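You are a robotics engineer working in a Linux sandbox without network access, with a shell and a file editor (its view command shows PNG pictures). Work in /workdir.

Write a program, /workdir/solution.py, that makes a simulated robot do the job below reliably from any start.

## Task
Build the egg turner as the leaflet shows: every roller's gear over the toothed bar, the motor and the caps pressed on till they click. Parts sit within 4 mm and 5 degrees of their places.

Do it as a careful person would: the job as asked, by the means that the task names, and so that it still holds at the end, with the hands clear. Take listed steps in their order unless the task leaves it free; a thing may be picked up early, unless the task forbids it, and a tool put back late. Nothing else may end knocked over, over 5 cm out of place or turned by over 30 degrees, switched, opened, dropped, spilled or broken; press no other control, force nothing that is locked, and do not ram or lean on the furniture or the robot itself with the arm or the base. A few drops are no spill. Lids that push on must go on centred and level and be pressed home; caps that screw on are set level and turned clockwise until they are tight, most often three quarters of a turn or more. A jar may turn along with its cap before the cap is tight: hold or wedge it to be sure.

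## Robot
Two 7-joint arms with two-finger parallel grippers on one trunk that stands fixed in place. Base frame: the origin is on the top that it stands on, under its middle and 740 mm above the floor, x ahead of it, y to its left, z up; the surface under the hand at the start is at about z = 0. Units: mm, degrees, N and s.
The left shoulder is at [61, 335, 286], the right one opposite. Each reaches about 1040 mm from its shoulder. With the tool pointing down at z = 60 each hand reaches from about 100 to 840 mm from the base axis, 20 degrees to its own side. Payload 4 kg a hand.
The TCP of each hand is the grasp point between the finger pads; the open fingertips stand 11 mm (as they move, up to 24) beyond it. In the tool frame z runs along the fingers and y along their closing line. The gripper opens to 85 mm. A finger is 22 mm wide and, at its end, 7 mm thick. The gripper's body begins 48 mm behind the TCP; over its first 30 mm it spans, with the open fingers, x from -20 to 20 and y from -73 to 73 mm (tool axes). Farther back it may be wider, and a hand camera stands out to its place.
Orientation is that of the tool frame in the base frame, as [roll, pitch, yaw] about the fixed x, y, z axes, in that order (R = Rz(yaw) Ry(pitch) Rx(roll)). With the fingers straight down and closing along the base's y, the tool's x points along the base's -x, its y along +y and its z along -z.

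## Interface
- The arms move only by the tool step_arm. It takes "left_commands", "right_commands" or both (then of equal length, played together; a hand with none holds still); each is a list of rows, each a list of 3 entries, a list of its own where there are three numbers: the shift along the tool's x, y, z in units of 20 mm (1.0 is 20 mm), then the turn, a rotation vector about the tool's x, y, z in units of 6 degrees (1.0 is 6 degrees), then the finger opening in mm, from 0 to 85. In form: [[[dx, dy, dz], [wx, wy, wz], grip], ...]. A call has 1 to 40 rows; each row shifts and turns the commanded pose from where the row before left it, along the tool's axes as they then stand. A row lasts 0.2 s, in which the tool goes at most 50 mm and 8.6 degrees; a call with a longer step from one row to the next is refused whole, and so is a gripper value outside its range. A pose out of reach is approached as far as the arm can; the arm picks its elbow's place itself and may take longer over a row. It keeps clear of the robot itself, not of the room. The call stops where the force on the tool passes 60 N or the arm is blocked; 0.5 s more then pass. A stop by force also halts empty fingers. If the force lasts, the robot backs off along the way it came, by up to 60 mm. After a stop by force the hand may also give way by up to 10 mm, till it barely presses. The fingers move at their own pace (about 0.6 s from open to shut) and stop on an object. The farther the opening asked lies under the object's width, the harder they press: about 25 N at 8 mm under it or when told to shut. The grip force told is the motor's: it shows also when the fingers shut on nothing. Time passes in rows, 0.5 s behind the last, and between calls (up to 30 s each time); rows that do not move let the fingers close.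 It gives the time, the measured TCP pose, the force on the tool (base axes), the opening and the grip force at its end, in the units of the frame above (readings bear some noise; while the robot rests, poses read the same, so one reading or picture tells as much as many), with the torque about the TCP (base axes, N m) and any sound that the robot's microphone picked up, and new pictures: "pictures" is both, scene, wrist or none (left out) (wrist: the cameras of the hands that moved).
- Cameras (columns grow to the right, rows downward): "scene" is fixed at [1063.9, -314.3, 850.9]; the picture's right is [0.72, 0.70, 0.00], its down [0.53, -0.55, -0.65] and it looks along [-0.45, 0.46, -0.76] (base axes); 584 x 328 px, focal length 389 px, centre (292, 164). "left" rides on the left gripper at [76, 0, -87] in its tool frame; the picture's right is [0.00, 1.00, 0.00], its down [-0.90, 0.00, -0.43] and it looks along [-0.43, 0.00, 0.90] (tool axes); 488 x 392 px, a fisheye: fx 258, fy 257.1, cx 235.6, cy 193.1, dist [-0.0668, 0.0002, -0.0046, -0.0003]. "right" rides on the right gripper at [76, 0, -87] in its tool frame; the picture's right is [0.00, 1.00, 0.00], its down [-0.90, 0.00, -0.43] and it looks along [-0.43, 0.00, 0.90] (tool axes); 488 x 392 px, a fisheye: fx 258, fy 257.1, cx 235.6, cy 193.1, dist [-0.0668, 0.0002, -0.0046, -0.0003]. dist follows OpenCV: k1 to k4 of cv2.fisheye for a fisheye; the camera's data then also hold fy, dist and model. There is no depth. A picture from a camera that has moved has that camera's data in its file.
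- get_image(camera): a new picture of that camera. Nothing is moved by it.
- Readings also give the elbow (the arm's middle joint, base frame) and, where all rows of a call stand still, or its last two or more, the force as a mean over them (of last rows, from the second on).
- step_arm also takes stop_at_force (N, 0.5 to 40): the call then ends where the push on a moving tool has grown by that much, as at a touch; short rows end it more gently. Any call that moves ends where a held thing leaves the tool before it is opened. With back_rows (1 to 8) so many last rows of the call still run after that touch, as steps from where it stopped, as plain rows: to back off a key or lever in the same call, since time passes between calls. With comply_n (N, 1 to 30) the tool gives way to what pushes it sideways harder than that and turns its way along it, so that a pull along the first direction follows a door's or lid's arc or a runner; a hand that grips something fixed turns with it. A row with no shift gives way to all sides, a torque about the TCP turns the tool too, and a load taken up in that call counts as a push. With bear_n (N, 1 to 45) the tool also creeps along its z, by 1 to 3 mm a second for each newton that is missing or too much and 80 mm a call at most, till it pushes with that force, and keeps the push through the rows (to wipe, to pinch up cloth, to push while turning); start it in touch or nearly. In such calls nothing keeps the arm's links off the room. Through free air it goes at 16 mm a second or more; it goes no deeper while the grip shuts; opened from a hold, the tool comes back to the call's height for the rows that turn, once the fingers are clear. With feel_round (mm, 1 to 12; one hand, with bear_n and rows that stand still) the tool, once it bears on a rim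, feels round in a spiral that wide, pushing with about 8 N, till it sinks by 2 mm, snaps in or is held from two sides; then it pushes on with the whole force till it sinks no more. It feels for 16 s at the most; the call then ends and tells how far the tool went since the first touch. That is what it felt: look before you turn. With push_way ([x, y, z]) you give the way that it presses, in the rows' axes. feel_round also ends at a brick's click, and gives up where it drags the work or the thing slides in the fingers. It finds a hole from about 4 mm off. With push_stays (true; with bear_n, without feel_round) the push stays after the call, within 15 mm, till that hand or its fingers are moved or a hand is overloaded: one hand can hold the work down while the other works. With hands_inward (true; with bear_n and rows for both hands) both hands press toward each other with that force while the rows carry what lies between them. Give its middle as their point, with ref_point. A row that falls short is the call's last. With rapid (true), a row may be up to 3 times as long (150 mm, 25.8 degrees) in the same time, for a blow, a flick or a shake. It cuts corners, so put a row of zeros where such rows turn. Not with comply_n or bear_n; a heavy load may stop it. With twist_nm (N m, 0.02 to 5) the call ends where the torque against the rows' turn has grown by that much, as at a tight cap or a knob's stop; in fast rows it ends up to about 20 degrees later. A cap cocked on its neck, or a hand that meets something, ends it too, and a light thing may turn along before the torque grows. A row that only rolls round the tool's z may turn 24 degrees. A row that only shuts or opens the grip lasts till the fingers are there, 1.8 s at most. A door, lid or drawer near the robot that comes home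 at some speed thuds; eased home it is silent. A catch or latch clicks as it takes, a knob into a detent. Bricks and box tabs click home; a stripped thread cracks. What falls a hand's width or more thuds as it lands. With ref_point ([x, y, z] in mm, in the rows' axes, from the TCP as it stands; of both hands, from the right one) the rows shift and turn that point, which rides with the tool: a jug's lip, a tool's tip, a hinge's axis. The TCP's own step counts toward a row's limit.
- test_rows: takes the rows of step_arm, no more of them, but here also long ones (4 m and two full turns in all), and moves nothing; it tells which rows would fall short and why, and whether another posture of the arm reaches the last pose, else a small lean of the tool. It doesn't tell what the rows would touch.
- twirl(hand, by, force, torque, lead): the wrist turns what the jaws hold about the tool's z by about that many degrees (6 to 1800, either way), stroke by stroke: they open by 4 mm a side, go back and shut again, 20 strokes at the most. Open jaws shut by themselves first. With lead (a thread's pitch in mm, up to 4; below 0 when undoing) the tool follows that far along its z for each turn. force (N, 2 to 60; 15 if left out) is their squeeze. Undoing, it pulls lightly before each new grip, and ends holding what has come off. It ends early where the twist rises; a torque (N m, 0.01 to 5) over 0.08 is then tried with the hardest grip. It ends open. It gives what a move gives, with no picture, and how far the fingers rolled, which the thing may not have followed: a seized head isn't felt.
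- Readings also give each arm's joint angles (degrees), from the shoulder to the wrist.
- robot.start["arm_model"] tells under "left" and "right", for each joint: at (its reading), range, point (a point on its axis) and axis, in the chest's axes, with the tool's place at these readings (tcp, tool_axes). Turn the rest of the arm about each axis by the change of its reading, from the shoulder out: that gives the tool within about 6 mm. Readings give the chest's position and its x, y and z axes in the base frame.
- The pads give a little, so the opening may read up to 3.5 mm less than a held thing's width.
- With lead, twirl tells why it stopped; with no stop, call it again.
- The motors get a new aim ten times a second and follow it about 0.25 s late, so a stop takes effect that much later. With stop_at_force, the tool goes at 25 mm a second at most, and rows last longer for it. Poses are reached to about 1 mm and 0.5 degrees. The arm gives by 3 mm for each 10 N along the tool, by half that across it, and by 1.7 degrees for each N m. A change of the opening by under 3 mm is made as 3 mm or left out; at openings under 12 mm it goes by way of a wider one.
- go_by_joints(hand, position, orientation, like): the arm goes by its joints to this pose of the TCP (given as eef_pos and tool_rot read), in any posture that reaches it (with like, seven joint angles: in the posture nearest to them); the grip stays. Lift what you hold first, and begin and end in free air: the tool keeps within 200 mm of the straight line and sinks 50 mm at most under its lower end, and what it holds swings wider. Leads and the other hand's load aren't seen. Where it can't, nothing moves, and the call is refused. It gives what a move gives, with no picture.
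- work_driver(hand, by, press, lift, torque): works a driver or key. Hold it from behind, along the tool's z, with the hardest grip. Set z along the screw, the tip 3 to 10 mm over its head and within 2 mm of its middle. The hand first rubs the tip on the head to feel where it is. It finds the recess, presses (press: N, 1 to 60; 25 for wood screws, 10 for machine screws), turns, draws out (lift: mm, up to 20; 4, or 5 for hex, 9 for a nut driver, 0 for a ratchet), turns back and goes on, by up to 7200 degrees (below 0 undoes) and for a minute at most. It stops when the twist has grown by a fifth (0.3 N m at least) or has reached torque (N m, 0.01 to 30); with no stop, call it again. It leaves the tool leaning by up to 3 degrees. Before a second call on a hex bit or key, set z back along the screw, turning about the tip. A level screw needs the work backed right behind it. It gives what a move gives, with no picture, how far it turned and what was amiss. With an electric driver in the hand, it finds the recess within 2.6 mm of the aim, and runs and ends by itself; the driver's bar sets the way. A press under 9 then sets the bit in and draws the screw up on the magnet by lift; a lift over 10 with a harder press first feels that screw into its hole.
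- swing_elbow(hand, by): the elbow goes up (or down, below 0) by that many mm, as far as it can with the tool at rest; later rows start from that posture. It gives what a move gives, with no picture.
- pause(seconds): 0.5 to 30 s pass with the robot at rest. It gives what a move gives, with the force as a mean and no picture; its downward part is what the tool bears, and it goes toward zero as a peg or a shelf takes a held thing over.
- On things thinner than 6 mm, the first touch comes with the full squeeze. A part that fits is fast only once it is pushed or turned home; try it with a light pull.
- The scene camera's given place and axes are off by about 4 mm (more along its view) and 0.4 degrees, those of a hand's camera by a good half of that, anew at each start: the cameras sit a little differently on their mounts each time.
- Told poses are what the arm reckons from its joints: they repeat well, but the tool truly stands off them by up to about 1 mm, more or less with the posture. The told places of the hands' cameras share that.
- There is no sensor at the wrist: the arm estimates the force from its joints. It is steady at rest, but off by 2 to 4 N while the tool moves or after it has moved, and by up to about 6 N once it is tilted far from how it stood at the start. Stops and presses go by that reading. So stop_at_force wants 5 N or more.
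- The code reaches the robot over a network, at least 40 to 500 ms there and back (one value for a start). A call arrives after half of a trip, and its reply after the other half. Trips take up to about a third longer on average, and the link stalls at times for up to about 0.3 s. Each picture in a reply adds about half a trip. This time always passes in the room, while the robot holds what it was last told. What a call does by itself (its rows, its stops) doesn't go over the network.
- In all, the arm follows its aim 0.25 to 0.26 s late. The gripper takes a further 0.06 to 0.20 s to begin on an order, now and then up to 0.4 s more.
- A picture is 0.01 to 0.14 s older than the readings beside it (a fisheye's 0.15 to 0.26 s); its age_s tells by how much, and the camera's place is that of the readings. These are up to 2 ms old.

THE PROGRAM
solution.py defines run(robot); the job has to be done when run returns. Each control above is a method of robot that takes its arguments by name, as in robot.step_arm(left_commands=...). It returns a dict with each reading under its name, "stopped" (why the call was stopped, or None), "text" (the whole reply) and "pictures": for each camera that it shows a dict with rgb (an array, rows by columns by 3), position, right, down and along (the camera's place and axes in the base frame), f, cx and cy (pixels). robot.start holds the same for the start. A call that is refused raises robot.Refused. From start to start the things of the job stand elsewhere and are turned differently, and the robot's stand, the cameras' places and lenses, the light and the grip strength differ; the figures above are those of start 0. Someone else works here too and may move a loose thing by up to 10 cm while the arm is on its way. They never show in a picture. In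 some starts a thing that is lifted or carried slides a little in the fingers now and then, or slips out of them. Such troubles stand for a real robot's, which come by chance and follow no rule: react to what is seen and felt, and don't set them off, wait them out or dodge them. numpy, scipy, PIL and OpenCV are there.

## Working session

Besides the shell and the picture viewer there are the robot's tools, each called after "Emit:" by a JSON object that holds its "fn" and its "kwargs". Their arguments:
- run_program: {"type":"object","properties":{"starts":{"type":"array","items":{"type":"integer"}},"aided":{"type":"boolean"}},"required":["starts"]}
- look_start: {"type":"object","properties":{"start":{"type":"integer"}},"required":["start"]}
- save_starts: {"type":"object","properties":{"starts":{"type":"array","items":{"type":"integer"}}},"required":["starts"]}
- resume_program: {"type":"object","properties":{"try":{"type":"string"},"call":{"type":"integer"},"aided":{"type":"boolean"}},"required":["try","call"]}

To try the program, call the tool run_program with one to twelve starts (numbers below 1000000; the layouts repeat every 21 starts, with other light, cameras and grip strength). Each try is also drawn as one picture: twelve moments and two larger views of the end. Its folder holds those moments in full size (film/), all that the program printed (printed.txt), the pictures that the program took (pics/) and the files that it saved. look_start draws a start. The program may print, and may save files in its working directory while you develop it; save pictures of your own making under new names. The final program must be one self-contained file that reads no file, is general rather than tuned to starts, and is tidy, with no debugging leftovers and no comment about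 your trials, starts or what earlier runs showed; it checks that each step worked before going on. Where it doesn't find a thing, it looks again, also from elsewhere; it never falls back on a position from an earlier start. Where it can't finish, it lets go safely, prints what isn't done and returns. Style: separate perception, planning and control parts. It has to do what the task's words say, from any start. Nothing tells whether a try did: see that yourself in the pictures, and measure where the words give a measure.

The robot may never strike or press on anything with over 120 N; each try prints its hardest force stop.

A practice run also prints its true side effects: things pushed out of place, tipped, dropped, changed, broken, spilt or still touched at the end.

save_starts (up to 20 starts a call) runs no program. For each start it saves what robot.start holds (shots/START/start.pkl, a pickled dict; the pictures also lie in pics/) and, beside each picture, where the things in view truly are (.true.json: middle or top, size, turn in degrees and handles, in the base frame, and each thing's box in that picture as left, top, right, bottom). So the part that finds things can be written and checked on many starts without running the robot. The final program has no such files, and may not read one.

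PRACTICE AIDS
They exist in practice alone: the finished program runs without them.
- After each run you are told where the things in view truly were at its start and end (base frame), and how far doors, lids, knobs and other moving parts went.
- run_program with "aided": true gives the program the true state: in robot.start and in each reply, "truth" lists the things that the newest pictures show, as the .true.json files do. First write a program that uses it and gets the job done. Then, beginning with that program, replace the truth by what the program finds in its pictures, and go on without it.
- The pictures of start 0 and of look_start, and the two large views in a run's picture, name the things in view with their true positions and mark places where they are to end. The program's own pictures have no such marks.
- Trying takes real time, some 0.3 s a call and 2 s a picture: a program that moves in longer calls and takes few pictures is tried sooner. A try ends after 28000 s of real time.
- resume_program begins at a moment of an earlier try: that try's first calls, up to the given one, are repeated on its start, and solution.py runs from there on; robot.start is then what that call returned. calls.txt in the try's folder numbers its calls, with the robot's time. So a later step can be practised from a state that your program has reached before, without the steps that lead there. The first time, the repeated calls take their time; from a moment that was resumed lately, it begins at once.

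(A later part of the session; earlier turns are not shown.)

View /workdir/v/a.png

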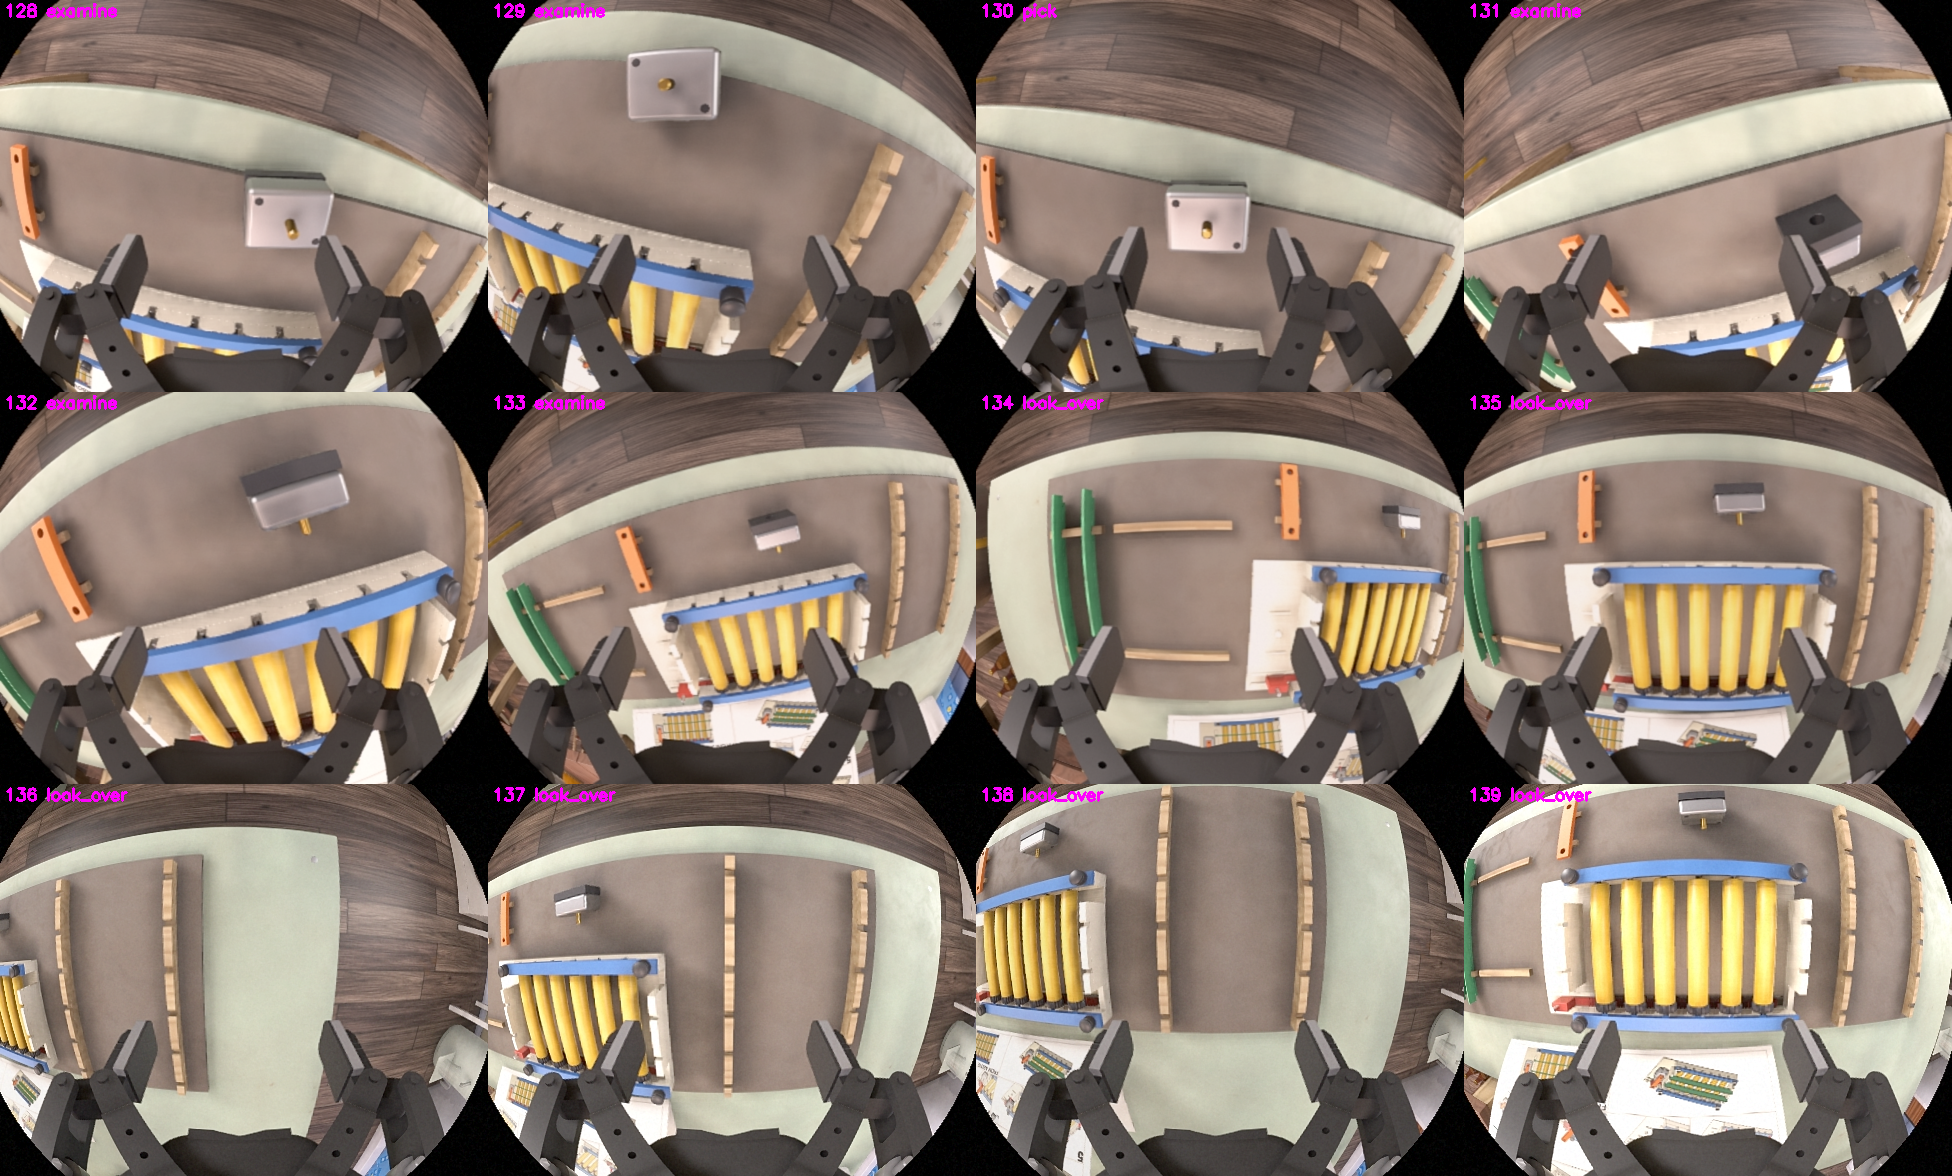

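```bash
cd /workdir; cat src/25_find.py; cat src/28_world.py
```

```text
# ======================================================================================
# Perception: finding things
# ======================================================================================

WORK_AREA = ((385, 880), (-420, 700))
BOARD_SURROUNDS = ((-180, 215), (-530, 530))    # from the board's middle; along x from the leaflet to the table's edge


class TopMap:
    """The views' pixels laid on a level plane: rows run along x and columns along y."""

    def __init__(self, views, z, cell, area=WORK_AREA, hidden=()):
        self.cell, self.z, self.origin = cell, z, np.array([area[0][0], area[1][0]], float)
        x, y = np.meshgrid(*(np.arange(low, high, cell) for low, high in area), indexing="ij")
        points = np.stack([x, y, np.full(x.shape, z)], -1).reshape(-1, 3)
        rgb, best = np.zeros((len(points), 3), np.float32), np.zeros(len(points))
        self.eyes = np.zeros((len(points), 3))
        for view in views:
            sight = points - view.eye
            sharpness = -sight[:, 2] / (sight * sight).sum(1)
            take = np.nonzero(sharpness > best)[0]
            take = take[view.shows(points[take], hidden, slack=-1000)]
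            rgb[take] = view.sample(view.rgb, view.project(points[take]))
            best[take], self.eyes[take] = sharpness[take], view.eye
        self.rgb, self.seen = rgb.reshape(*x.shape, 3), (best > 0).reshape(x.shape)
        self.eyes = self.eyes.reshape(*x.shape, 3)

    def place(self, row, column):
        return np.r_[self.origin + self.cell * np.array([row, column]), self.z]

    def blurred(self, image, radius):
        return cv2.GaussianBlur(image.astype(np.float32), (0, 0), radius / self.cell)

    def moved(self, image, offset):
        """The image as read at an offset (mm) from each cell."""
        move = np.float32([[1, 0, -offset[1] / self.cell], [0, 1, -offset[0] / self.cell]])
        return cv2.warpAffine(image, move, image.shape[::-1], borderMode=cv2.BORDER_REPLICATE)

    def spots(self, image, radius, ring, rank=0):
        """How much a round spot is brighter than its ring, leaving out the rank brightest parts of that."""
        soft = self.blurred(image, radius / 2)
        around = [self.moved(soft, ring * heading(angle)) for angle in range(0, 360, 30)]
        return soft - np.sort(around, axis=0)[-1 - rank]

    def peaks(self, score, spacing, count):
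        """The best places of a score that lie apart, with their cells."""
        score, found = np.where(self.seen, score, -np.inf), []
        rows, columns = np.indices(score.shape)
        while len(found) < count and score.max() > 0:
            cell = np.unravel_index(score.argmax(), score.shape)
            found.append((self.place(*cell), cell))
            score[np.hypot(rows - cell[0], columns - cell[1]) < spacing / self.cell] = -np.inf
        return found


def heading(angle):
    return np.array([np.cos(np.radians(angle)), np.sin(np.radians(angle))])


def hue_within(rgb, hues):
    hue = cv2.cvtColor(np.atleast_3d(rgb).astype(np.float32), cv2.COLOR_RGB2HSV)[..., 0]
    return np.abs(wrap(hue - np.mean(hues))) < (hues[1] - hues[0]) / 2


def rectangle_scores(top, image, length, width, yaws):
    """For each cell: how well a rectangle there stands out from a band around it, and at which yaw."""
    rows, columns = image.shape
    span = int(np.hypot(rows, columns)) + 2
    layers = np.dstack([image * top.seen, top.seen]).astype(np.float32)
    best, best_yaw = np.zeros(image.shape, np.float32), np.zeros(image.shape)
    band = np.clip(width, 6, 12)

    def total(turned, grow):
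        size = [2 * int(round(max(0, side / 2 + grow) / top.cell)) + 1 for side in (width, length)]
        return cv2.boxFilter(turned, -1, size, normalize=False, borderType=cv2.BORDER_CONSTANT), np.prod(size)

    for yaw in yaws:
        matrix = cv2.getRotationMatrix2D((columns / 2, rows / 2), -yaw, 1)
        matrix[:, 2] += (span - columns) / 2, (span - rows) / 2
        turned = cv2.warpAffine(layers, matrix, (span, span))
        inside, cells = total(turned, 0)
        outside = total(turned, band + 2)[0] - total(turned, 2)[0]
        if width > 4 * band:
            core, core_cells = total(turned, -band)
            inside, cells = inside - core, cells - core_cells
        score = inside[..., 0] / (inside[..., 1] + 1) - outside[..., 0] / (outside[..., 1] + 1)
        score *= np.clip(inside[..., 1] / cells, 0, 1) ** (3 if width > 4 * band else 0.5)
        score = cv2.warpAffine(score, matrix, (columns, rows), flags=cv2.WARP_INVERSE_MAP | cv2.INTER_LINEAR)
        best_yaw[score > best], best = yaw, np.maximum(best, score)
    return best, best_yaw


def ways_round(kind, pose):
    """The poses that put an oblong thing's body in the same place as this one."""
    turns = itertools.product((0,) if kind.reversible else (0, 180), (0, 180) if on_side(pose) else (0,))
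    return [pose @ flat(*kind.middle, yaw) @ turn("x", roll) @ shift(*-kind.middle) for yaw, roll in turns]


def oblong_guesses(views, kind, board_z, count, area, same, roll=0):
    """Poses where an oblong thing may lie, from its colour alone; roll is its turn about its length."""
    length, width, _ = np.ptp(apply(turn("x", roll), kind.body), axis=0)
    top = TopMap(views, board_z + kind.height + kind.middle[2], 4 if width > 50 else 2.5, area, same)
    image = tint(kind.colour, top.rgb, even=kind is not DRIVE_ARM)      # the board has that one's hue, but darker
    if kind.hues:
        image = np.maximum(image, 0) * hue_within(top.rgb, kind.hues)
    yaws = np.arange(-20, 21, 1.0) if kind is BOARD else np.arange(-90, 90, 2.0 if length > 200 else 3.0)
    score, yaw = rectangle_scores(top, image, length, max(width, 7), yaws)
    guesses = []
    for _ in range(count):
        for place, cell in top.peaks(score, 1, 1):
            centre = flat(*place, yaw[cell])
            guesses.append(ways_round(kind, centre @ turn("x", roll) @ shift(*-kind.middle)))
            cells = np.stack(np.indices(score.shape), -1) * top.cell + top.origin
            local = (cells - place[:2]) @ centre[:2, :2]
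            score[(np.abs(local) < (0.8 * length, width / 2 + 12)).all(-1)] = 0
    return guesses


def motor_guesses(views, board_z, count, area, scene, lean=0):
    """Poses where a brass spot stands between two dark screws; with a lean, as if one edge were propped up."""
    top = TopMap(views, board_z + MOTOR_TOP, 1.0, area, scene)
    brass = top.spots(tint("yellow", top.rgb), 3.5, 13) * (top.blurred(top.seen, 5) > 0.9)
    brass = cv2.dilate(np.maximum(brass, 0), cv2.getStructuringElement(cv2.MORPH_ELLIPSE, (17, 17)))
    light = top.rgb.mean(-1) + 30
    screw = cv2.dilate(np.maximum(top.spots(-np.log(light), 2, 4.5, rank=4), 0), np.ones((3, 3)))
    yaws = np.arange(-90, 90, 3)
    offsets = [apply(turn("z", yaw), SCREWS[0])[:2] for yaw in yaws]
    pairs = np.array([top.blurred(np.minimum(top.moved(screw, o), top.moved(screw, -o)), 1) for o in offsets])
    leans = [nudge(np.r_[0, 0, 8, lean * heading(way), 0]) for way in range(0, 360, 60)] if lean else [np.eye(4)]
    return [[flat(*place, yaws[pairs[:, cell[0], cell[1]].argmax()]) @ leaning @ flat(0, 0, -MOTOR_TOP, yaw)
             for leaning in leans for yaw in (0, 45, 90, 135)]
            for place, cell in top.peaks(brass * (pairs.max(0) + 0.1), 25, count)]


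def cap_guesses(views, board_z, count, area, scene):
    """Places of small dark things, sharply edged all round, that belong to no known thing."""
    found = []
    for view in views:
        near = [(max(low, middle - 220), min(high, middle + 220)) for (low, high), middle in zip(area, view.eye)]
        if min(high - low for low, high in near) < 30:
            continue
        top = TopMap([view], board_z + 7, 1.0, near, scene)
        clear = cv2.erode(top.seen.astype(np.float32), np.ones((7, 7)))
        light = top.blurred(np.log(np.maximum(-tint("soot", top.rgb), 0) + 40), 0.8)
        steps = []
        for angle in np.arange(0, 360, 22.5):
            way = heading(angle)
            rise = (top.moved(light, 1.8 * way) - top.moved(light, -1.8 * way)) * clear
            steps.append(np.max([top.moved(rise, radius * way) for radius in (7.5, 9, 10.5, 12)], axis=0))
        score = np.sort(steps, axis=0)[3:8].mean(0) * clear
        found += [(place, float(score[cell])) for place, cell in top.peaks(top.blurred(score, 1), 15, count)]
    kept = []
    for place, score in sorted(found, key=lambda item: -item[1]):
        if all(np.linalg.norm(place - other) > 15 for other, _ in kept):
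            kept.append((place, score))
    return kept[:count]


# ======================================================================================
# Perception: what is where
# ======================================================================================

@dataclasses.dataclass(eq=False)
class Thing:
    kind: Kind
    pose: np.ndarray            # in the base frame; once fitted, in the frame's own coordinates
    seat: np.ndarray = None     # the place in the frame that it fills
    disturbed: bool = False     # whether the robot has had it in hand, so that it comes next
    covered: float = np.inf     # where along its length the other hand holds it
    tried: tuple = ()           # poses in which a hand has failed to take it
    descents: int = 0           # how often it has been lowered toward a seat


class World:
    """The board, the frame, the loose parts and the parts that sit in the frame."""

    def __init__(self):
        self.board = self.frame = None
        self.loose, self.fitted = [], []

    @property
    def level(self):
        """The height of the board's top."""
        return BOARD_THICKNESS if self.frame is None else self.frame[2, 3] - 1.0

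    def area(self, place=None, radius=np.inf):
        """The x and y spans in which parts may lie, or their share near a place."""
        spans = np.array(WORK_AREA, float) if self.board is None else self.board[:2, 3:] + BOARD_SURROUNDS
        if place is not None:
            spans = np.clip(np.add.outer(place[:2], (-radius, radius)), spans[:, :1], spans[:, 1:])
        return spans

    def spare(self, kind):
        return [thing for thing in self.loose if thing.kind is kind]

    def in_frame(self, kind):
        return [thing for thing in self.fitted if thing.kind is kind]

    def fit(self, thing, seat):
        self.loose.remove(thing)
        self.fitted.append(thing)
        thing.pose = thing.seat = seat

    def unfit(self, thing, pose):
        self.fitted.remove(thing)
        self.loose.append(thing)
        thing.pose, thing.seat = pose, None

    def scene(self, without=None, kind=None):
        """The shapes and poses of what stands on the board, or of one kind of it."""
        things = [(t, t.pose) for t in self.loose] + [(t, self.frame @ t.pose) for t in self.fitted]
        scene = [(t.kind.shape, pose) for t, pose in things if t is not without and kind in (None, t.kind)]
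        if kind is None and self.frame is not None and without is not FRAME:
            scene.append((FRAME.shape, self.frame))
        if kind is None and self.board is not None:
            scene.append((RESTS, self.board))
        return scene

    def obstacles(self, without=None):
        table = (TABLE_SHAPE, shift(z=self.level - BOARD_THICKNESS))
        return self.scene(without) + [(BOARD.shape, self.board), table]

    def ground(self, places, without=None):
        """The height of whatever lies at these (x, y) places."""
        obstacles, down = self.obstacles(without), np.array([[0.0, 0.0, -1.0]])
        return np.array([200 - min(shape.cast(pose, np.r_[place[:2], 200], down)[0] for shape, pose in obstacles)
                         for place in places])


def colours(views, pose, points):
    """The colours that the views show at some points of a thing."""
    points = apply(pose, points)
    return np.vstack([view.sample(view.rgb, view.project(points[view.shows(points)])) for view in views])


def brightness(views, pose, points):
    """The mean brightness at some points of a thing; nan if no view shows them."""
    seen = colours(views, pose, points)
    return seen.mean() if len(seen) else np.nan


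def gear_first(views, pose):
    """Of a roller's two ways round, the one whose gear looks the more like dark grey and the less like wood."""
    def warmth(candidate):
        seen = colours(views, candidate, [(x, y, 11.5) for x in (65, 67, 69) for y in (-4, 0, 4)])
        return np.median(seen.mean(1) + 3 * tint("orange", seen)) if len(seen) else np.nan

    other = pose @ flat(-10.5, 0, 0, 180)
    return other if warmth(other) < warmth(pose) else pose


def closed_end_first(views, pose):
    """Of a lying cap's two ways round, the one that has the groove under its head."""
    def groove(candidate):
        angles = np.radians(np.arange(-40, 41, 10))
        rings = [[(-8.2 * np.cos(a), 8.2 * np.sin(a), z) for a in angles] for z in (1.3, 3.3, 5.0)]
        before, middle, head = (np.log(brightness(views, candidate, ring) + 10) for ring in rings)
        return before + head - 2 * middle

    other = pose @ turn("x", 180)
    return other if groove(other) > groove(pose) else pose


def hole_up(views, pose):
    """Whether a standing cap shows its hole."""
    rings = [[(*(radius * heading(a)), 7.5) for a in range(0, 360, 30)] for radius in (1.5, 5.5)]
    return brightness(views, pose, rings[0]) < 0.6 * brightness(views, pose, rings[1])


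def resting(world, kind, pose, eye, without):
    """The pose moved along the line of sight to where it would lie on what is below it."""
    length = kind.shape.high[0] if kind not in (CAP, MOTOR) else 0.0
    along = np.linspace(-length, length, 27 if length else 1)
    lowest = -apply(pose_of(pose[:3, :3], (0, 0, 0)), kind.shape.corners)[:, 2].min()
    sight, pitch = (pose[:3, 3] - eye) / (pose[2, 3] - eye[2]), 0.0
    for _ in range(2):
        ground = world.ground(apply(pose, np.outer(along, (1, 0, 0))), without)
        pitches = np.linspace(-20, 20, 81) if length else np.zeros(1)
        heights = (ground + np.outer(np.tan(np.radians(pitches)), along)).max(1) + 1e-3 * np.abs(pitches)
        pitch = pitches[heights.argmin()]
        pose = shift(*(sight * (heights.min() + lowest - pose[2, 3]))) @ pose
    return pose @ nudge(np.r_[0, 0, 0, pitch * np.cross(pose[2, :3], (1, 0, 0))])


def best_of(fits):
    return max(fits, key=lambda fit: fit.score)


def fit_cap(views, world, place, without=None):
    """Fit a cap near a place: standing, upside down or lying, on each level that it may rest on there.

    The lying shape has more freedom to suit the edges, so the standing one gets a head start.
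    """
    def merit(fit):
        return (fit.support + 0.05 * (tilt_of(fit.pose) < 45)) * min(1.0, fit.seen / 20)

    scene, eye, fits = world.scene(without), views[-1].eye, []
    sight, reaches = (place - eye) / (place[2] - eye[2]), (5, 3, 2, 1.5)
    ring = [place[:2] + radius * heading(angle) for radius in (3, 8) for angle in range(0, 360, 60)]
    grounds = np.sort(world.ground(ring, without))
    for ground in grounds[np.diff(grounds, prepend=-np.inf) > 3]:
        upright, flat_out = (place + sight * (ground + rise - place[2]) for rise in (CAP.height, 8.3))
        fits += [fit_outline(views, CAP, flat(*upright) @ shift(*aside), (5, 5, 1, 0.01, 0.01, 0.01), scene, reaches)
                 for aside in [(0, 0)] + [6 * heading(angle) for angle in range(0, 360, 60)]]
        fits += [fit_outline(views, CAP, flat(*flat_out, yaw) @ turn("y", 90), (1, 5, 5, 15, 0.01, 0.01),
                             scene, reaches) for yaw in range(0, 180, 30)]
    fit = max(fits, key=merit)
    if tilt_of(fit.pose) > 45:
        return dataclasses.replace(fit, pose=closed_end_first(views, fit.pose))
    return dataclasses.replace(fit, pose=fit.pose @ turn("y", 180 * hole_up(views, fit.pose)))


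def as_it_lies(pose, slack):
    """A slack along, across and up, and in roll, pitch and yaw, put into the axes of a part that may be on its side."""
    return np.take(slack, (0, 2, 1, 3, 5, 4)) if on_side(pose) else slack


def fit_loose(views, world, kind, guesses, without=None, tilting=3.0):
    """The best fit of a loose part, begun from each guess. A level fit is preferred."""
    if kind is CAP:
        return best_of([fit_cap(views, world, guess[:3, 3], without) for guess in guesses])
    slack = (6, 6, 2, 8, 8, 8) if kind is MOTOR else (10, 10, 4, 3 if on_side(guesses[0]) else 0.1, tilting, 5)
    reaches = (5, 4, 3, 2, 1.5) if kind is MOTOR else (8, 5, 3, 2, 1.5)
    scene = world.scene(without)
    fit = best_of([fit_outline(views, kind, guess, as_it_lies(guess, slack), scene, reaches) for guess in guesses])
    level = flat(*fit.pose[:3, 3], yaw_of(fit.pose)) @ turn("x", 90 * round(fit.pose[2, 1]))
    if np.linalg.norm(six_of(inverse(level) @ fit.pose)) < (8 if on_side(level) else 6):
        level = fit_outline(views, kind, level, as_it_lies(level, (3, 3, 3, 0.01, 0.01, 3)), scene, (3, 2, 1.5))
        fit = level if level.support > fit.support - 0.06 else fit
    return dataclasses.replace(fit, pose=gear_first(views, fit.pose)) if kind is ROLLER else fit


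def convincing(fit):
    return fit.support > 0.55 and fit.seen >= 20


def certain(fit):
    return convincing(fit) and fit.support > 0.7 and fit.ends >= 0.4


def clear_cut(fit):
    return certain(fit) and fit.support > 0.85 and fit.ends > 0.7


def candidates(views, world, kind, count, area, without, roll, hidden):
    """Fits at the likeliest places for parts of a kind, leaving out what the hidden things cover."""
    if kind is CAP:
        groups = [[flat(*place)] for place, _ in cap_guesses(views, world.level, count + 3, area, hidden)]
    elif kind is MOTOR:
        groups = motor_guesses(views, world.level, 2 if roll else 3, area, hidden, roll)
    else:
        groups = oblong_guesses(views, kind, world.level, count + 2, area, hidden, roll)
    for guesses in groups:
        eye = min((view.eye for view in views), key=lambda e: np.linalg.norm(e - guesses[0][:3, 3]))
        near = [view for view in views if np.linalg.norm((view.eye - guesses[0][:3, 3])[:2]) < 0.9 * view.eye[2]]
        fit = fit_loose(near or views, world, kind, guesses, without, tilting=0.3)
        if not clear_cut(fit) and kind is not CAP and not (roll and kind is MOTOR):
            lowered = [resting(world, kind, guess, eye, without) for guess in guesses]
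            fit = best_of([fit, fit_loose(near or views, world, kind, lowered, without)])
        if roll and convincing(fit):
            fit = best_of([fit, fit_loose(near or views, world, kind, ways_round(kind, fit.pose), without)])
        in_the_open = clearance(apply(fit.pose, [kind.middle]), world.scene(without)) > 0
        if in_the_open and (certain(fit) if roll else convincing(fit)):
            yield fit


def search(views, world, kind, count, area, without=None):
    """Fits of up to count parts of a kind that aren't yet known, the best first.

    Each round has a roll and the things whose places are left out. Later rounds seek what is still missing.
    """
    known, same = world.scene(without), world.scene(without, kind)
    rounds = {CAP: [(0, known)], MOTOR: [(0, known), (20, known)]}.get(
        kind, [(0, same), (0, known)] + [(90, same), (90, known)] * kind.topples)
    found = []
    for roll, hidden in rounds:
        fits, found = [*found, *candidates(views, world, kind, count, area, without, roll, hidden)], []
        for fit in sorted(fits, key=lambda fit: -fit.score):
            others = [pose for _, pose in same] + [other.pose for other in found]
            if all(np.linalg.norm(fit.pose[:3, 3] - pose[:3, 3]) > 12 for pose in others):
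                found.append(fit)
        if sum(map(clear_cut, found)) >= count:
            break
    return found[:count]


def refind(views, world, thing):
    """A loose part's fit where it was last seen, or near there; None if the views don't show it."""
    fit = fit_loose(views, world, thing.kind, [thing.pose], thing)
    if clear_cut(fit) or (certain(fit) and not thing.kind.topples):
        return fit
    area = world.area(thing.pose[:3, 3], 130 + thing.kind.shape.high[0])
    found = [other for other in search(views, world, thing.kind, 1, area, thing)
             if apart(other.pose, thing.pose) < 25 or other.support > 0.65]
    fit = best_of([fit] + found)
    return fit if convincing(fit) else None


def confirm(views, last, world, thing):
    """A part's pose from all the views, if the last of them still shows it there; else None."""
    slack = as_it_lies(thing.pose, (2, 2, 1, 0.01, 0.01, 0.01 if thing.kind is CAP else 1))
    scene = world.scene(thing)
    if fit_outline([last], thing.kind, thing.pose, slack, scene, (4, 2, 1.5)).score < 0.55:
        return None
    return fit_outline(views + [last], thing.kind, thing.pose, slack, scene, (3, 2, 1.5)).pose


def fallen(world, thing):
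    """Where a part that has left the hand may have come to lie."""
    pose = flat(*thing.pose[:3, 3], yaw_of(thing.pose))
    return resting(world, thing.kind, pose, pose[:3, 3] + (0, 0, 100), thing)


def fit_seated(views, world, thing):
    """The fit of a part that should sit in the frame, but may have stayed high at one end or at both."""
    slack = (1, 1, 1.5, 0.01, 0.01, 0.01) if thing.kind is CAP else (2, 1, 2, 0.01, 1, 0.5)
    return fit_outline(views, thing.kind, world.frame @ thing.pose, slack, world.scene(thing), (5, 3, 2, 1.5))


def fit_slider(views, world, thing):
    """The fit of a part that can only have slid along its length."""
    guesses = [world.frame @ thing.pose @ shift(x=x) for x in (0, -5, 5)]
    return best_of([fit_outline(views, thing.kind, guess, (4, 0.5, 0.3, 0.01, 0.01, 0.2), world.scene(thing),
                                (4, 2, 1.5)) for guess in guesses])


def sits(world, thing, fit):
    """Whether a fit shows a part in its seat."""
    shifts = end_shifts(thing.kind, fit.pose, world.frame @ thing.seat)
    return convincing(fit) and max(np.hypot(*shifts.T[:2]).max(), np.abs(shifts[:, 2]).max()) < thing.kind.play


def slid_along(world, thing, fit):
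    """A fitted part's pose in the frame, with the shift along the frame that a fit shows."""
    return shift(x=(inverse(world.frame) @ fit.pose)[0, 3] - thing.seat[0, 3]) @ thing.seat


def end_shifts(kind, pose, seat):
    ends = [(x, 0, 0) for x in (kind.shape.low[0], kind.shape.high[0])]
    return apply(pose, ends) - apply(seat, ends)


def offset(kind, pose, seat):
    """How far the worse end of a part is from where it belongs."""
    return float(np.linalg.norm(end_shifts(kind, pose, seat), axis=1).max())


def overhang(kind, pose, seat):
    """How far the higher end of a part is over its seat."""
    return float(end_shifts(kind, pose, seat)[:, 2].max())


def frames_under_keepers(views, world):
    """Where the frame may stand, going by the keeper strips that hide its long walls."""
    seats = [thing.seat for thing in world.in_frame(KEEPER)]
    if not seats:
        return []
    strips = oblong_guesses(views, KEEPER, world.frame[2, 3] + seats[0][2, 3] - KEEPER.height, 2, WORK_AREA, ())
    return [strip @ turn("z", yaw) @ inverse(seat) for strip, in strips for yaw in (0, 180) for seat in seats]


def find_base(views, world, kind):
    """The pose of the frame or of the board, or None."""
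    last = world.frame if kind is FRAME else world.board
    guesses = [] if last is None else [last]
    guesses += itertools.chain(*oblong_guesses(views, kind, world.level, 1, WORK_AREA, ()))
    guesses += frames_under_keepers(views, world) if kind is FRAME else []
    slack = (15, 15, 3 if kind is FRAME else 0.01, 0.01, 0.01, 5)
    fits = []
    for guess in guesses:
        fitted = [(thing.kind.shape, guess @ thing.pose) for thing in world.fitted]
        fits.append(fit_outline(views, kind, guess, slack, fitted if kind is FRAME else world.scene(),
                                (12, 8, 5, 3, 2, 1.5)))
    return best_of(fits).pose if fits and convincing(best_of(fits)) else None


def track_frame(views, world, held):
    """The frame's fit near where it stood."""
    return fit_outline(views, FRAME, world.frame, (3, 3, 0.3, 0.01, 0.01, 1.5), world.scene(FRAME) + held,
                       (6, 4, 2, 1.5))


def fit_held(view, kind, expected, scene):
    """How a part sits between the pads, and whether it has slid there: they leave it free in their plane.

    How wide a long part looks depends on what is behind it, so its ends have the say.
    """
    sideways, upright = (int(np.argmax(np.abs(expected[row, :3]))) for row in (1, 2))
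    slack = np.array([1.2, 1.2, 1.2, 0.2, 0.2, 0.2])
    slack[upright], slack[sideways], slack[3 + sideways] = 0.8, 0.3, 0.8
    flanks, pitching = (1.0, 1.0) if kind in (CAP, MOTOR) else (0.1, 3.0)
    if kind is CAP:
        kind = dataclasses.replace(kind, layers=((kind.shape, "any"),), contrast=15)
    kind = dataclasses.replace(kind, tolerance=1.2)
    fit, slid = fit_outline([view], kind, view.hand @ expected, slack, scene, (6, 4, 3, 2, 1.5), flanks), False
    if fit.support < 0.8 or fit.ends < 0.6:
        slack[:3], slack[sideways], slack[3 + sideways] = 3.0, 0.3, pitching
        pitches = (0,) if fit.support > 0.6 else (0, -8, 8, -20, 20)
        slides = [shift(z=20) @ turn("y", pitch) @ shift(x, 0, z - 20) @ expected
                  for pitch in pitches for x, z in ((0, 0), (0, 5), (-7, 0), (7, 0))]
        wide = best_of([fit_outline([view], kind, view.hand @ pose, slack, scene, flanks=flanks) for pose in slides])
        if wide.score > fit.score + 0.15:
            fit, slid = wide, True
    return dataclasses.replace(fit, pose=inverse(view.hand) @ fit.pose), slid
```

```bash
cd /workdir; cat src/30_plan.py
```

```text
# ======================================================================================
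# Planning
# ======================================================================================

SHOULDERS = {"left": np.array([61.0, 335.0, 286.0]), "right": np.array([61.0, -335.0, 286.0])}
WRIST_TO_TCP, REACH, WRIST_TURN = 309.5, 714.0, 140.0
CLEAR_HEIGHT = 140.0            # of the TCP, at which a held part passes over everything
CAMERA_PLACE = np.array([76.0, 0.0, -87.0])
STEEPEST_LEAN = 51.0
MEETING_PLACE = (590.0, 0.0, 140.0)     # where a part goes from hand to hand

# The leaflet's steps in their order: each part with its seats in the frame.
SEATS = {
    BAR: [flat(MOTOR_X - BAR_PIN_X, BAR_Y, FLOOR)],
    ROLLER: [flat(x, 0, 22.55, 90) for x in NOTCHES[::-1]],
    KEEPER: [flat(0, y, WALL_TOP + 4) for y in (82, -82)],
    CAP: [flat(x, y, WALL_TOP + 8 + 7.5) for x, y in PINS[::-1]],
    MOTOR: [flat(MOTOR_X, 0, FLOOR)],
    DRIVE_ARM: [flat(MOTOR_X, BAR_Y / 2, FLOOR + MOTOR_TOP + 4.6, 90)],
    DIVIDER: [flat(0, y, 50.4) for y in SLOTS[::-1]],
}
# How high over its seat a part is still free of it, and how far it is shifted for another try.
ENTRY = {BAR: 10, ROLLER: 28, KEEPER: 22, CAP: 14, MOTOR: 12, DRIVE_ARM: 18, DIVIDER: 23}
STEP = {BAR: 0.8, ROLLER: 1.6, KEEPER: 0.8, CAP: 0.8, MOTOR: 0.8, DRIVE_ARM: 0.8, DIVIDER: 1.0}
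UNSEEN_END = {ROLLER: 0.7, DRIVE_ARM: 0.3}      # by how much a held part's round end stands out farther than it looks


def open_seats(world, kind):
    """The seats that may be filled next. The drive arm's follows the pin of the bar."""
    seats = [seat for seat in SEATS[kind] if all(apart(seat, thing.seat) > 10 for thing in world.in_frame(kind))]
    if kind is DRIVE_ARM and seats:
        aside = apply(world.in_frame(BAR)[0].pose, (BAR_PIN_X, 0, 0))[0] - MOTOR_X
        return [shift(x=aside / 2) @ seats[0] @ turn("z", -np.degrees(aside / BAR_Y))]
    return seats if kind is CAP else seats[:1]


@dataclasses.dataclass
class Grasp:
    hold: np.ndarray            # the hand's pose in the part's coordinates
    width: float                # of the part between the pads
    opening: float              # of the fingers as they come down over it
    cost: float = 0.0
    final: bool = True          # whether the part can be put into its seat from this grasp


@dataclasses.dataclass
class Move:
    """Take a thing with one hand and bring it to a seat, to a free place or to the other hand."""
    side: str
    thing: Thing
    grasp: Grasp
    goal: np.ndarray            # in the frame's coordinates for a seat, else in the base frame
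    seat: np.ndarray = None
    onward: "Move" = None       # the other hand's move, which takes the thing over at the goal


def nearer_side(pose):
    return min(SHOULDERS, key=lambda side: np.linalg.norm(pose[:3, 3] - SHOULDERS[side]))


def bearing(side, pose):
    x, y = (pose[:3, 3] - SHOULDERS[side])[:2]
    return float(np.degrees(np.arctan2(y, x)))


def wrist_of(pose):
    return apply(pose, (0, 0, -WRIST_TO_TCP))


def raised(pose, height=CLEAR_HEIGHT):
    return shift(z=max(0.0, height - pose[2, 3])) @ pose


def stretch(side, pose):
    return float(np.linalg.norm(wrist_of(raised(pose)) - SHOULDERS[side]))


def reaches(side, pose, margin=0.0):
    """Whether an arm gets to a pose, with its wrist clear of the leaflet behind the board."""
    x, _, z = wrist_of(pose)
    return (stretch(side, pose) <= REACH + margin and x + margin > 330 + max(0.0, 330 - z)
            and abs(wrap(yaw_of(pose) - bearing(side, pose))) <= WRIST_TURN + margin
            and 180 - tilt_of(pose) <= STEEPEST_LEAN + margin)


def pulled_in(side, pose):
    """The pose moved toward the shoulder till the arm reaches it."""
    while stretch(side, pose) > REACH:
        way = (SHOULDERS[side] - wrist_of(pose))[:2]
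        pose = shift(*(5 * way / np.linalg.norm(way))) @ pose
    return pose


def camera_pose(place, yaw, lean=0.0):
    """The hand's pose that puts its camera at a place."""
    pose = hand_pose((0, 0, 0), yaw, lean)
    return shift(*(np.asarray(place, float) - apply(pose, CAMERA_PLACE))) @ pose


def look_pose(side, target, yaw, height, slant=15.0, aside=0.0):
    """A pose from which the camera, that high over the target and that far to its left, looks back at it."""
    def candidate(turned, lean):
        place = target[:2] + height * np.tan(np.radians(slant)) * heading(turned) + aside * heading(turned + 90)
        return camera_pose(np.r_[place, target[2] + height], turned, lean)

    outward = bearing(side, shift(*target))
    pose = candidate(outward + np.clip(wrap(yaw - outward), -WRIST_TURN + 15, WRIST_TURN - 15), 0)
    if stretch(side, pose) < REACH + 30:
        return pulled_in(side, pose)
    for lean in (0, 10, 20):
        pose = candidate(outward, lean)
        if reaches(side, pose):
            break
    return pulled_in(side, pose)


def route(side, start, goal, via=()):
    """Poses from start to goal, over some (x, y) places, that turn the wrist the way it can go."""
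    yaws = [bearing(side, p) + wrap(yaw_of(p) - bearing(side, p)) for p in (start, goal)]
    tilts = [six_of(inverse(hand_pose(p[:3, 3], yaw)) @ p) for p, yaw in zip((start, goal), yaws)]
    turning = abs(yaws[1] - yaws[0]) + np.linalg.norm(tilts[1] - tilts[0])
    places = np.array([start[:2, 3], *via, goal[:2, 3]])
    marks = np.r_[0, np.cumsum(np.linalg.norm(np.diff(places, axis=0), axis=1))]
    count = int(np.ceil(max(turning / 7.5, np.hypot(marks[-1], goal[2, 3] - start[2, 3]) / 36, 1)))
    poses = []
    for share in np.arange(1, count + 1) / count:
        def mix(a, b):
            return a + (b - a) * share
        pose = hand_pose((0, 0, mix(start[2, 3], goal[2, 3])), mix(*yaws)) @ nudge(mix(*tilts))
        detour = [np.interp(share * marks[-1], marks, c) for c in places.T] - mix(places[0], places[-1])
        poses.append(shift(*((mix(wrist_of(start), wrist_of(goal)) - wrist_of(pose))[:2] + detour)) @ pose)
    return poses


def low_route(world, side, start, goal, hanging):
    """Poses that carry a small part round the frame and no higher than need be, so that a fall does little harm.

    hanging is how far the part reaches down under the TCP.
    """
    def cost(poses):
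        local = apply(inverse(world.frame), [pose[:3, 3] for pose in poses])
        over_frame = (np.abs(local[:, :2]) < (142, 100)).all(1).sum()
        return len(poses) + 5 * over_frame + 100 * sum(not reaches(side, pose, margin=8) for pose in poses)

    corners = apply(world.frame, [(x, y, 0) for x in (-168, 168) for y in (-128, 98)])[:, :2]
    vias = [via for count in (0, 1, 2) for via in itertools.permutations(corners, count)]
    poses = [start, start] + min((route(side, start, goal, via) for via in vias), key=cost)
    points = np.vstack([apply(pose, shape.skin) for shape, pose in world.scene()])
    loose = max([world.level + 18] + [apply(t.pose, t.kind.shape.corners)[:, 2].max() for t in world.loose])
    tops = [points[np.linalg.norm(points[:, :2] - p[:2, 3], axis=1) < 55, 2].max(initial=loose) for p in poses]
    heights = maximum_filter1d(tops, 3) + 12 + hanging
    return [shift(z=height - pose[2, 3]) @ pose for pose, height in zip(poses, heights)] + [goal]


def hold_at(point, flip, lean, depth, width, roll=0.0):
    """The hand's pose that has a point depth behind the fingertips, in the middle between the pads."""
    return (turn("z", flip) @ shift(*point) @ turn("x", 180 + roll) @ turn("y", lean)
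            @ shift(z=depth - fingertip(width)))


def lying(thing):
    return 45 < tilt_of(thing.pose) < 135


def grasps(thing):
    """The ways to take a thing. The camera's side of the hand is toward the near end of a strip."""
    kind, found = thing.kind, []

    def add(width, opening, flips, places, leans, depth, final=True, rolls=(0,), base=np.eye(4), cost=0.0):
        for flip, (rank, (x, z)), lean, roll in itertools.product(flips, enumerate(places), leans, rolls):
            hold = base @ hold_at((x, 0, z), flip, lean, depth - 11 * np.sin(np.radians(abs(lean))), width, roll)
            total = cost + rank + (abs(lean) + abs(roll)) / 8
            found.extend([Grasp(hold, width, opening, total, final), Grasp(hold, width, width + 5, total + 4, final)])

    both, leans = (0, 180), (0, 10, -10, 20, -20)
    if kind.topples and lying(thing):
        quarter = np.copysign(90, thing.pose[2, 1])
        length, thickness, width = np.ptp(kind.body, axis=0)
        along = min(45, length / 2 - 14)
        for depth in (thickness / 2 + 3, thickness / 2 - 0.7):
            add(width, width + 12, both, [(along, 0), (-along, 0)], leans, depth, final=False,
                base=shift(*kind.middle) @ turn("x", -quarter), cost=-depth)
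        for way in (1, -1) if kind is BAR else ():
            add(24, 34, [way * quarter], [(0, 0)], (25 * way, 35 * way, 45 * way), 4, final=False,
                base=shift(126.5, 0, 14) @ turn("x", -quarter))
    elif kind is BAR:
        add(11, 26, [180], [(-126.5, 20)], leans, 8)
        add(11, 26, [0], [(126.5, 20)], leans, 8, final=False)
    elif kind is ROLLER:
        add(22, 32, both, [(-7, 0), (20, 0), (-25, 0)], (0,), 5.5, rolls=(0, 10, -10))
        add(22, 32, both, [(-7, 0), (20, 0), (-25, 0)], leans[1:], 6.5, rolls=(0, 10, -10))
    elif kind is KEEPER:
        add(16, 28, both, [(36, 0)], leans[:3], 3)
        add(16, 24, both, [(0, 0), (50, 0)], leans, 3, final=False)
    elif kind is DRIVE_ARM:
        add(18, 28, both, [(-22, 0)], leans[:3], 3)
        add(18, 26, both, [(0, 0), (22, 0)], leans, 3, final=False)
    elif kind is DIVIDER:
        add(4, 20, both, [(30, 8), (55, 8)], leans, 7)
    elif kind is MOTOR:
        level = inverse(thing.pose) @ flat(*apply(thing.pose, (0, 0, 22)), yaw_of(thing.pose)) @ shift(z=-22)
        add(50, 62, both, [(0, 22), (0, 26)], leans, 7)
        for base in (np.eye(4), level):
            add(50, 62, both, [(0, 22), (0, 26)], leans + (30, -30), 7, final=False, base=base)
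            add(40, 52, (90, 270), [(0, 22), (0, 26)], leans + (30, -30), 7, final=False, base=base)
    elif lying(thing):
        add(16.5, 28, both, [(0, 0), (3, 0), (-3, 0), (5.5, 0), (-5.5, 0)], leans + (25, -25, 45, -45), 6.6,
            final=False, rolls=(0, 15, -15), base=turn("y", -90))
        add(15, 25, (90, 270), [(0, 0), (4, 0), (-4, 0), (0, 4), (0, 8.3)], leans + (30, 45), 6.6, final=False,
            base=turn("y", -90), cost=3)
    else:
        upright = tilt_of(thing.pose) < 90
        add(17, 28, range(0, 360, 15), [(0, 0), (4, 0), (-4, 0), (0, 3)], (0, 10, 20) + (() if upright else (-25,)),
            5, final=upright, base=np.eye(4) if upright else turn("y", 180))
    free = [grasp for grasp in found if abs(grasp.hold[0, 3] - thing.covered) > 44
            and all(np.linalg.norm(six_of(inverse(hand) @ thing.pose @ grasp.hold)) > 7 for hand in thing.tried)]
    return sorted(free, key=lambda grasp: grasp.cost)


def hand_room(hand, grasp, obstacles):
    """The room that the fingers have round a part, both open and shut on it."""
    points = np.vstack([gripper_shape(int(opening)).skin for opening in (grasp.width, grasp.opening)])
    points = apply(hand, points)
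    return clearance(points[points[:, 2] < 100], obstacles)


def seat_variants(kind, seat):
    turns = range(0, 360, 15) if kind is CAP else (0, 180) if kind.reversible else (0,)
    return [seat @ turn("z", angle) for angle in turns]


def carried(kind, hold):
    """The hold as it counts for setting down: a roller may turn about its own axle."""
    if kind is not ROLLER:
        return hold
    return turn("x", -np.degrees(np.arctan2(hold[2, 1] * np.sign(hold[1, 1]), abs(hold[1, 1])))) @ hold


def seat_under(world, thing, seats):
    """The seat that a loose part already lies in, if there is one."""
    for seat in seats:
        variants = seat_variants(thing.kind, seat)
        if min(offset(thing.kind, thing.pose, world.frame @ variant) for variant in variants) < 0.75 * thing.kind.play:
            return seat
    return None


def gripped(kind, grasp, before):
    """A part's pose in the hand once the pads have squared it, from its pose there before they shut."""
    planned = inverse(grasp.hold)
    slid = shift(before[0, 3] - planned[0, 3], 0, before[2, 3] - planned[2, 3]) @ planned
    return inverse(carried(kind, inverse(slid)))


def seat_cost(world, side, kind, variant, hold):
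    """What speaks against filling a seat this way round; None where the hand can't."""
    in_frame = variant @ carried(kind, hold)
    hand = world.frame @ in_frame
    if not reaches(side, hand) or (kind is DRIVE_ARM and in_frame[1, 3] < BAR_Y / 2):
        return None
    if kind is CAP:
        return abs(wrap(yaw_of(in_frame) + 90)) / 30
    return abs(wrap(yaw_of(hand) - bearing(side, hand))) / 100


def way_in(kind, goal, hold, steps):
    """A held part's poses in the frame on its way into a seat, shifted by some steps toward the camera's side.

    The bar comes down clear of the rear wall, and leans on that wall, its free end first, to find its channel;
    its steps lead away from the wall. A divider dips its far end between the end walls and leans on the one
    there, so the near end clears the other.
    """
    facing = flat(*apply(goal, (0, 0, kind.shape.low[2])), yaw_of(goal @ inverse(hold)))
    entry, aside = ENTRY[kind], steps * STEP[kind]

    def pose(x, z, pitch=0.0):
        return facing @ shift(x + aside, 0, z) @ turn("y", -pitch) @ inverse(facing) @ goal

    if kind is BAR:
        leaning = flat(MOTOR_X, BAR_Y + 0.5 - aside, 0, -0.35) @ shift(-MOTOR_X, -BAR_Y) @ goal
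        return [shift(0, -2.5, entry + 2) @ goal, shift(z=entry) @ leaning, leaning]
    if kind is DIVIDER:
        return [pose(2.5, entry + 2, 2.5), pose(2.5, 8, 2.5), pose(-1.2, 8, 2.5), pose(-1.2, 0)]
    return [pose(-UNSEEN_END.get(kind, 0.0), z) for z in (entry + 2, entry, 0)]


def plan_seating(world, thing, seats, sides, least_room=0.0):
    """The best move that takes a thing straight to one of the seats, with its cost; or None."""
    obstacles, options = world.obstacles(thing), []
    for grasp, (side, side_cost) in itertools.product(grasps(thing), sides.items()):
        hand = thing.pose @ grasp.hold
        if grasp.final and reaches(side, hand):
            cost = grasp.cost + side_cost + abs(wrap(yaw_of(hand) - bearing(side, hand))) / 100
            options.append((cost, side, grasp))
    best = None
    for cost, side, grasp in sorted(options, key=lambda option: option[0]):
        if best and cost >= best[0]:
            break
        ends = [(extra + 2 * rank, seat, variant) for rank, seat in enumerate(seats)
                for variant in seat_variants(thing.kind, seat)
                for extra in [seat_cost(world, side, thing.kind, variant, grasp.hold)] if extra is not None]
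        room = hand_room(thing.pose @ grasp.hold, grasp, obstacles) if ends else -np.inf
        if room > least_room:
            extra, seat, variant = min(ends, key=lambda end: end[0])
            cost += extra + max(0.0, 2 - room) * 2
            if not best or cost < best[0]:
                best = cost, Move(side, thing, grasp, variant, seat)
    return best


def free_spots(world, thing, attitudes):
    """Places with room around them, each in every attitude: the strips' rack, then the roomiest on the board."""
    scene, places = world.scene(thing), []
    for x, y in itertools.product(range(-120, 121, 30), range(-400, 401, 20)):
        place = apply(world.board, (x, y, 0))
        ring = np.array([np.r_[place[:2] + r * heading(a), world.level + 5]
                         for r in (0, 20, 40) for a in range(0, 360, 45)])
        room = clearance(ring, scene)
        if room > 2:
            places.append((np.hypot(x + 20, (y + 30) / 3) / 20 - room, np.r_[place[:2], world.level]))
    places = [place for _, place in sorted(places, key=lambda item: item[0])[:40]]
    rack = [np.r_[apply(world.board, (0, y, 0))[:2], world.level + 10] for y in range(200, 321, 15)]
    across = [a for a in attitudes if abs(a[0, 0]) > 0.99 and thing.kind.shape.high[0] > 100]
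    return [*itertools.product(rack, across), *itertools.product(places, attitudes)]


def set_down_pose(thing, grasp, place, attitude):
    """The part's pose when it, or else a fingertip, has just come down to a place."""
    corners = np.vstack([thing.kind.shape.corners, apply(grasp.hold, gripper_shape(int(grasp.width)).corners)])
    heights = apply(attitude, corners)[:, 2]
    own = heights[:len(thing.kind.shape.corners)].min()
    lowest = min(own, heights.min() - 0.5)
    return shift(*place) @ shift(z=-lowest) @ attitude if own - lowest < 3.5 else None


def has_room(side, thing, grasp, goal, obstacles):
    """Whether a hand can set a thing down at a goal without touching anything else."""
    hand = goal @ carried(thing.kind, grasp.hold)
    return (reaches(side, hand) and hand_room(shift(z=3) @ hand, grasp, obstacles) > 2
            and clearance(apply(shift(z=5) @ goal, thing.kind.shape.skin), obstacles) > 4)


def takes(world, thing, sides, least_room, suits=lambda grasp: True):
    """The dozen best pairs of a hand and a suitable grasp with which a thing can be taken where it lies."""
    obstacles = world.obstacles(thing)
    pairs = sorted(itertools.product(sides, grasps(thing)), key=lambda pair: sides[pair[0]] + pair[1].cost)
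    good = ((side, grasp) for side, grasp in pairs if reaches(side, thing.pose @ grasp.hold) and suits(grasp)
            and hand_room(thing.pose @ grasp.hold, grasp, obstacles) > least_room)
    return list(itertools.islice(good, 12))


@contextlib.contextmanager
def supposing(thing, pose):
    was, thing.pose = thing.pose, pose
    try:
        yield
    finally:
        thing.pose = was


def all_round(thing, attitude):
    """An attitude at every heading, those that turn the thing least first."""
    attitudes = [turn("z", yaw) @ attitude for yaw in range(-180, 180, 30)]
    return sorted(attitudes, key=lambda a: -np.trace(a[:3, :3].T @ thing.pose[:3, :3]))


def plan_setting_down(world, thing, sides, attitude, least_room, useful=lambda: True):
    """A move that sets a thing down on a free place in an attitude, if it is of use there."""
    def suits(grasp):
        return (180 - tilt_of(attitude @ grasp.hold) <= STEEPEST_LEAN
                and set_down_pose(thing, grasp, (0, 0, 0), attitude) is not None)

    obstacles, verdicts, ways = world.obstacles(thing), {}, takes(world, thing, sides, least_room, suits)
    spots = free_spots(world, thing, all_round(thing, attitude)) if ways else []
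    for (side, grasp), (number, spot) in itertools.product(ways, enumerate(spots)):
        goal = set_down_pose(thing, grasp, *spot)
        if has_room(side, thing, grasp, goal, obstacles):
            if number not in verdicts:
                with supposing(thing, goal):
                    verdicts[number] = useful()
            if verdicts[number]:
                return Move(side, thing, grasp, goal)
    return None


def plan_handing_over(world, thing, seats, sides, least_room):
    """A move for a strip on its side: one hand turns it half way up, and the other takes it from there."""
    @functools.cache
    def onward(taker, yaw, covered):
        return plan_move(world, Thing(thing.kind, meeting(yaw), covered=covered), seats, {taker: 0.0})

    def meeting(yaw):
        return flat(*MEETING_PLACE, yaw) @ turn("x", np.copysign(44, thing.pose[2, 1]))

    yaws = (0, 180, 25, -25, 155, -155, 45, -45, 135, -135)
    for (side, grasp), yaw in itertools.product(takes(world, thing, sides, least_room), yaws):
        hand = meeting(yaw) @ grasp.hold
        from_own_side = hand[1, 2] * SHOULDERS[side][1] < 0
        if from_own_side and reaches(side, hand):
            move = onward("right" if side == "left" else "left", yaw, round(grasp.hold[0, 3]))
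            if move:
                return Move(side, thing, grasp, meeting(yaw), onward=dataclasses.replace(move, thing=thing))
    return None


def plan_putting_aside(world, move, hold):
    """Where to set down a part that is held badly; failing a free place, where it was taken."""
    thing, obstacles = move.thing, world.obstacles()
    grasp = dataclasses.replace(move.grasp, hold=inverse(hold))
    for spot in free_spots(world, thing, all_round(thing, np.eye(4))) if move.onward is None else ():
        goal = set_down_pose(thing, grasp, *spot)
        if goal is not None and has_room(move.side, thing, grasp, goal, obstacles):
            return goal
    return thing.pose


def plan_move(world, thing, seats, sides):
    """The next move for a thing: to a seat, or else one that brings it nearer to that; or None.

    A cap or the bar that has toppled is tipped by most of a quarter turn; its weight does the rest.
    """
    def direct(hands, least_room):
        if thing.kind is CAP and tilt_of(thing.pose) > 45:
            return plan_setting_down(world, thing, hands, turn("y", 17 if lying(thing) else 107), least_room)
        if thing.kind is BAR and lying(thing):
            return plan_setting_down(world, thing, hands, turn("x", roll / 6), least_room, useful)
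        if thing.kind.topples and lying(thing):
            return plan_handing_over(world, thing, seats, hands, least_room)
        seating = plan_seating(world, thing, seats, hands, least_room)
        return seating and seating[1]

    def useful():
        return direct(dict.fromkeys(SHOULDERS, 0.0), 0.3) is not None

    roll = np.copysign(90, thing.pose[2, 1]) * lying(thing)
    attitude = turn("y", 90 * round(tilt_of(thing.pose) / 90)) if thing.kind is CAP else turn("x", roll)
    for least_room in (0.3, -2.5):
        move = direct(sides, least_room) or plan_setting_down(world, thing, sides, attitude, least_room, useful)
        if move:
            return move
    return None
```

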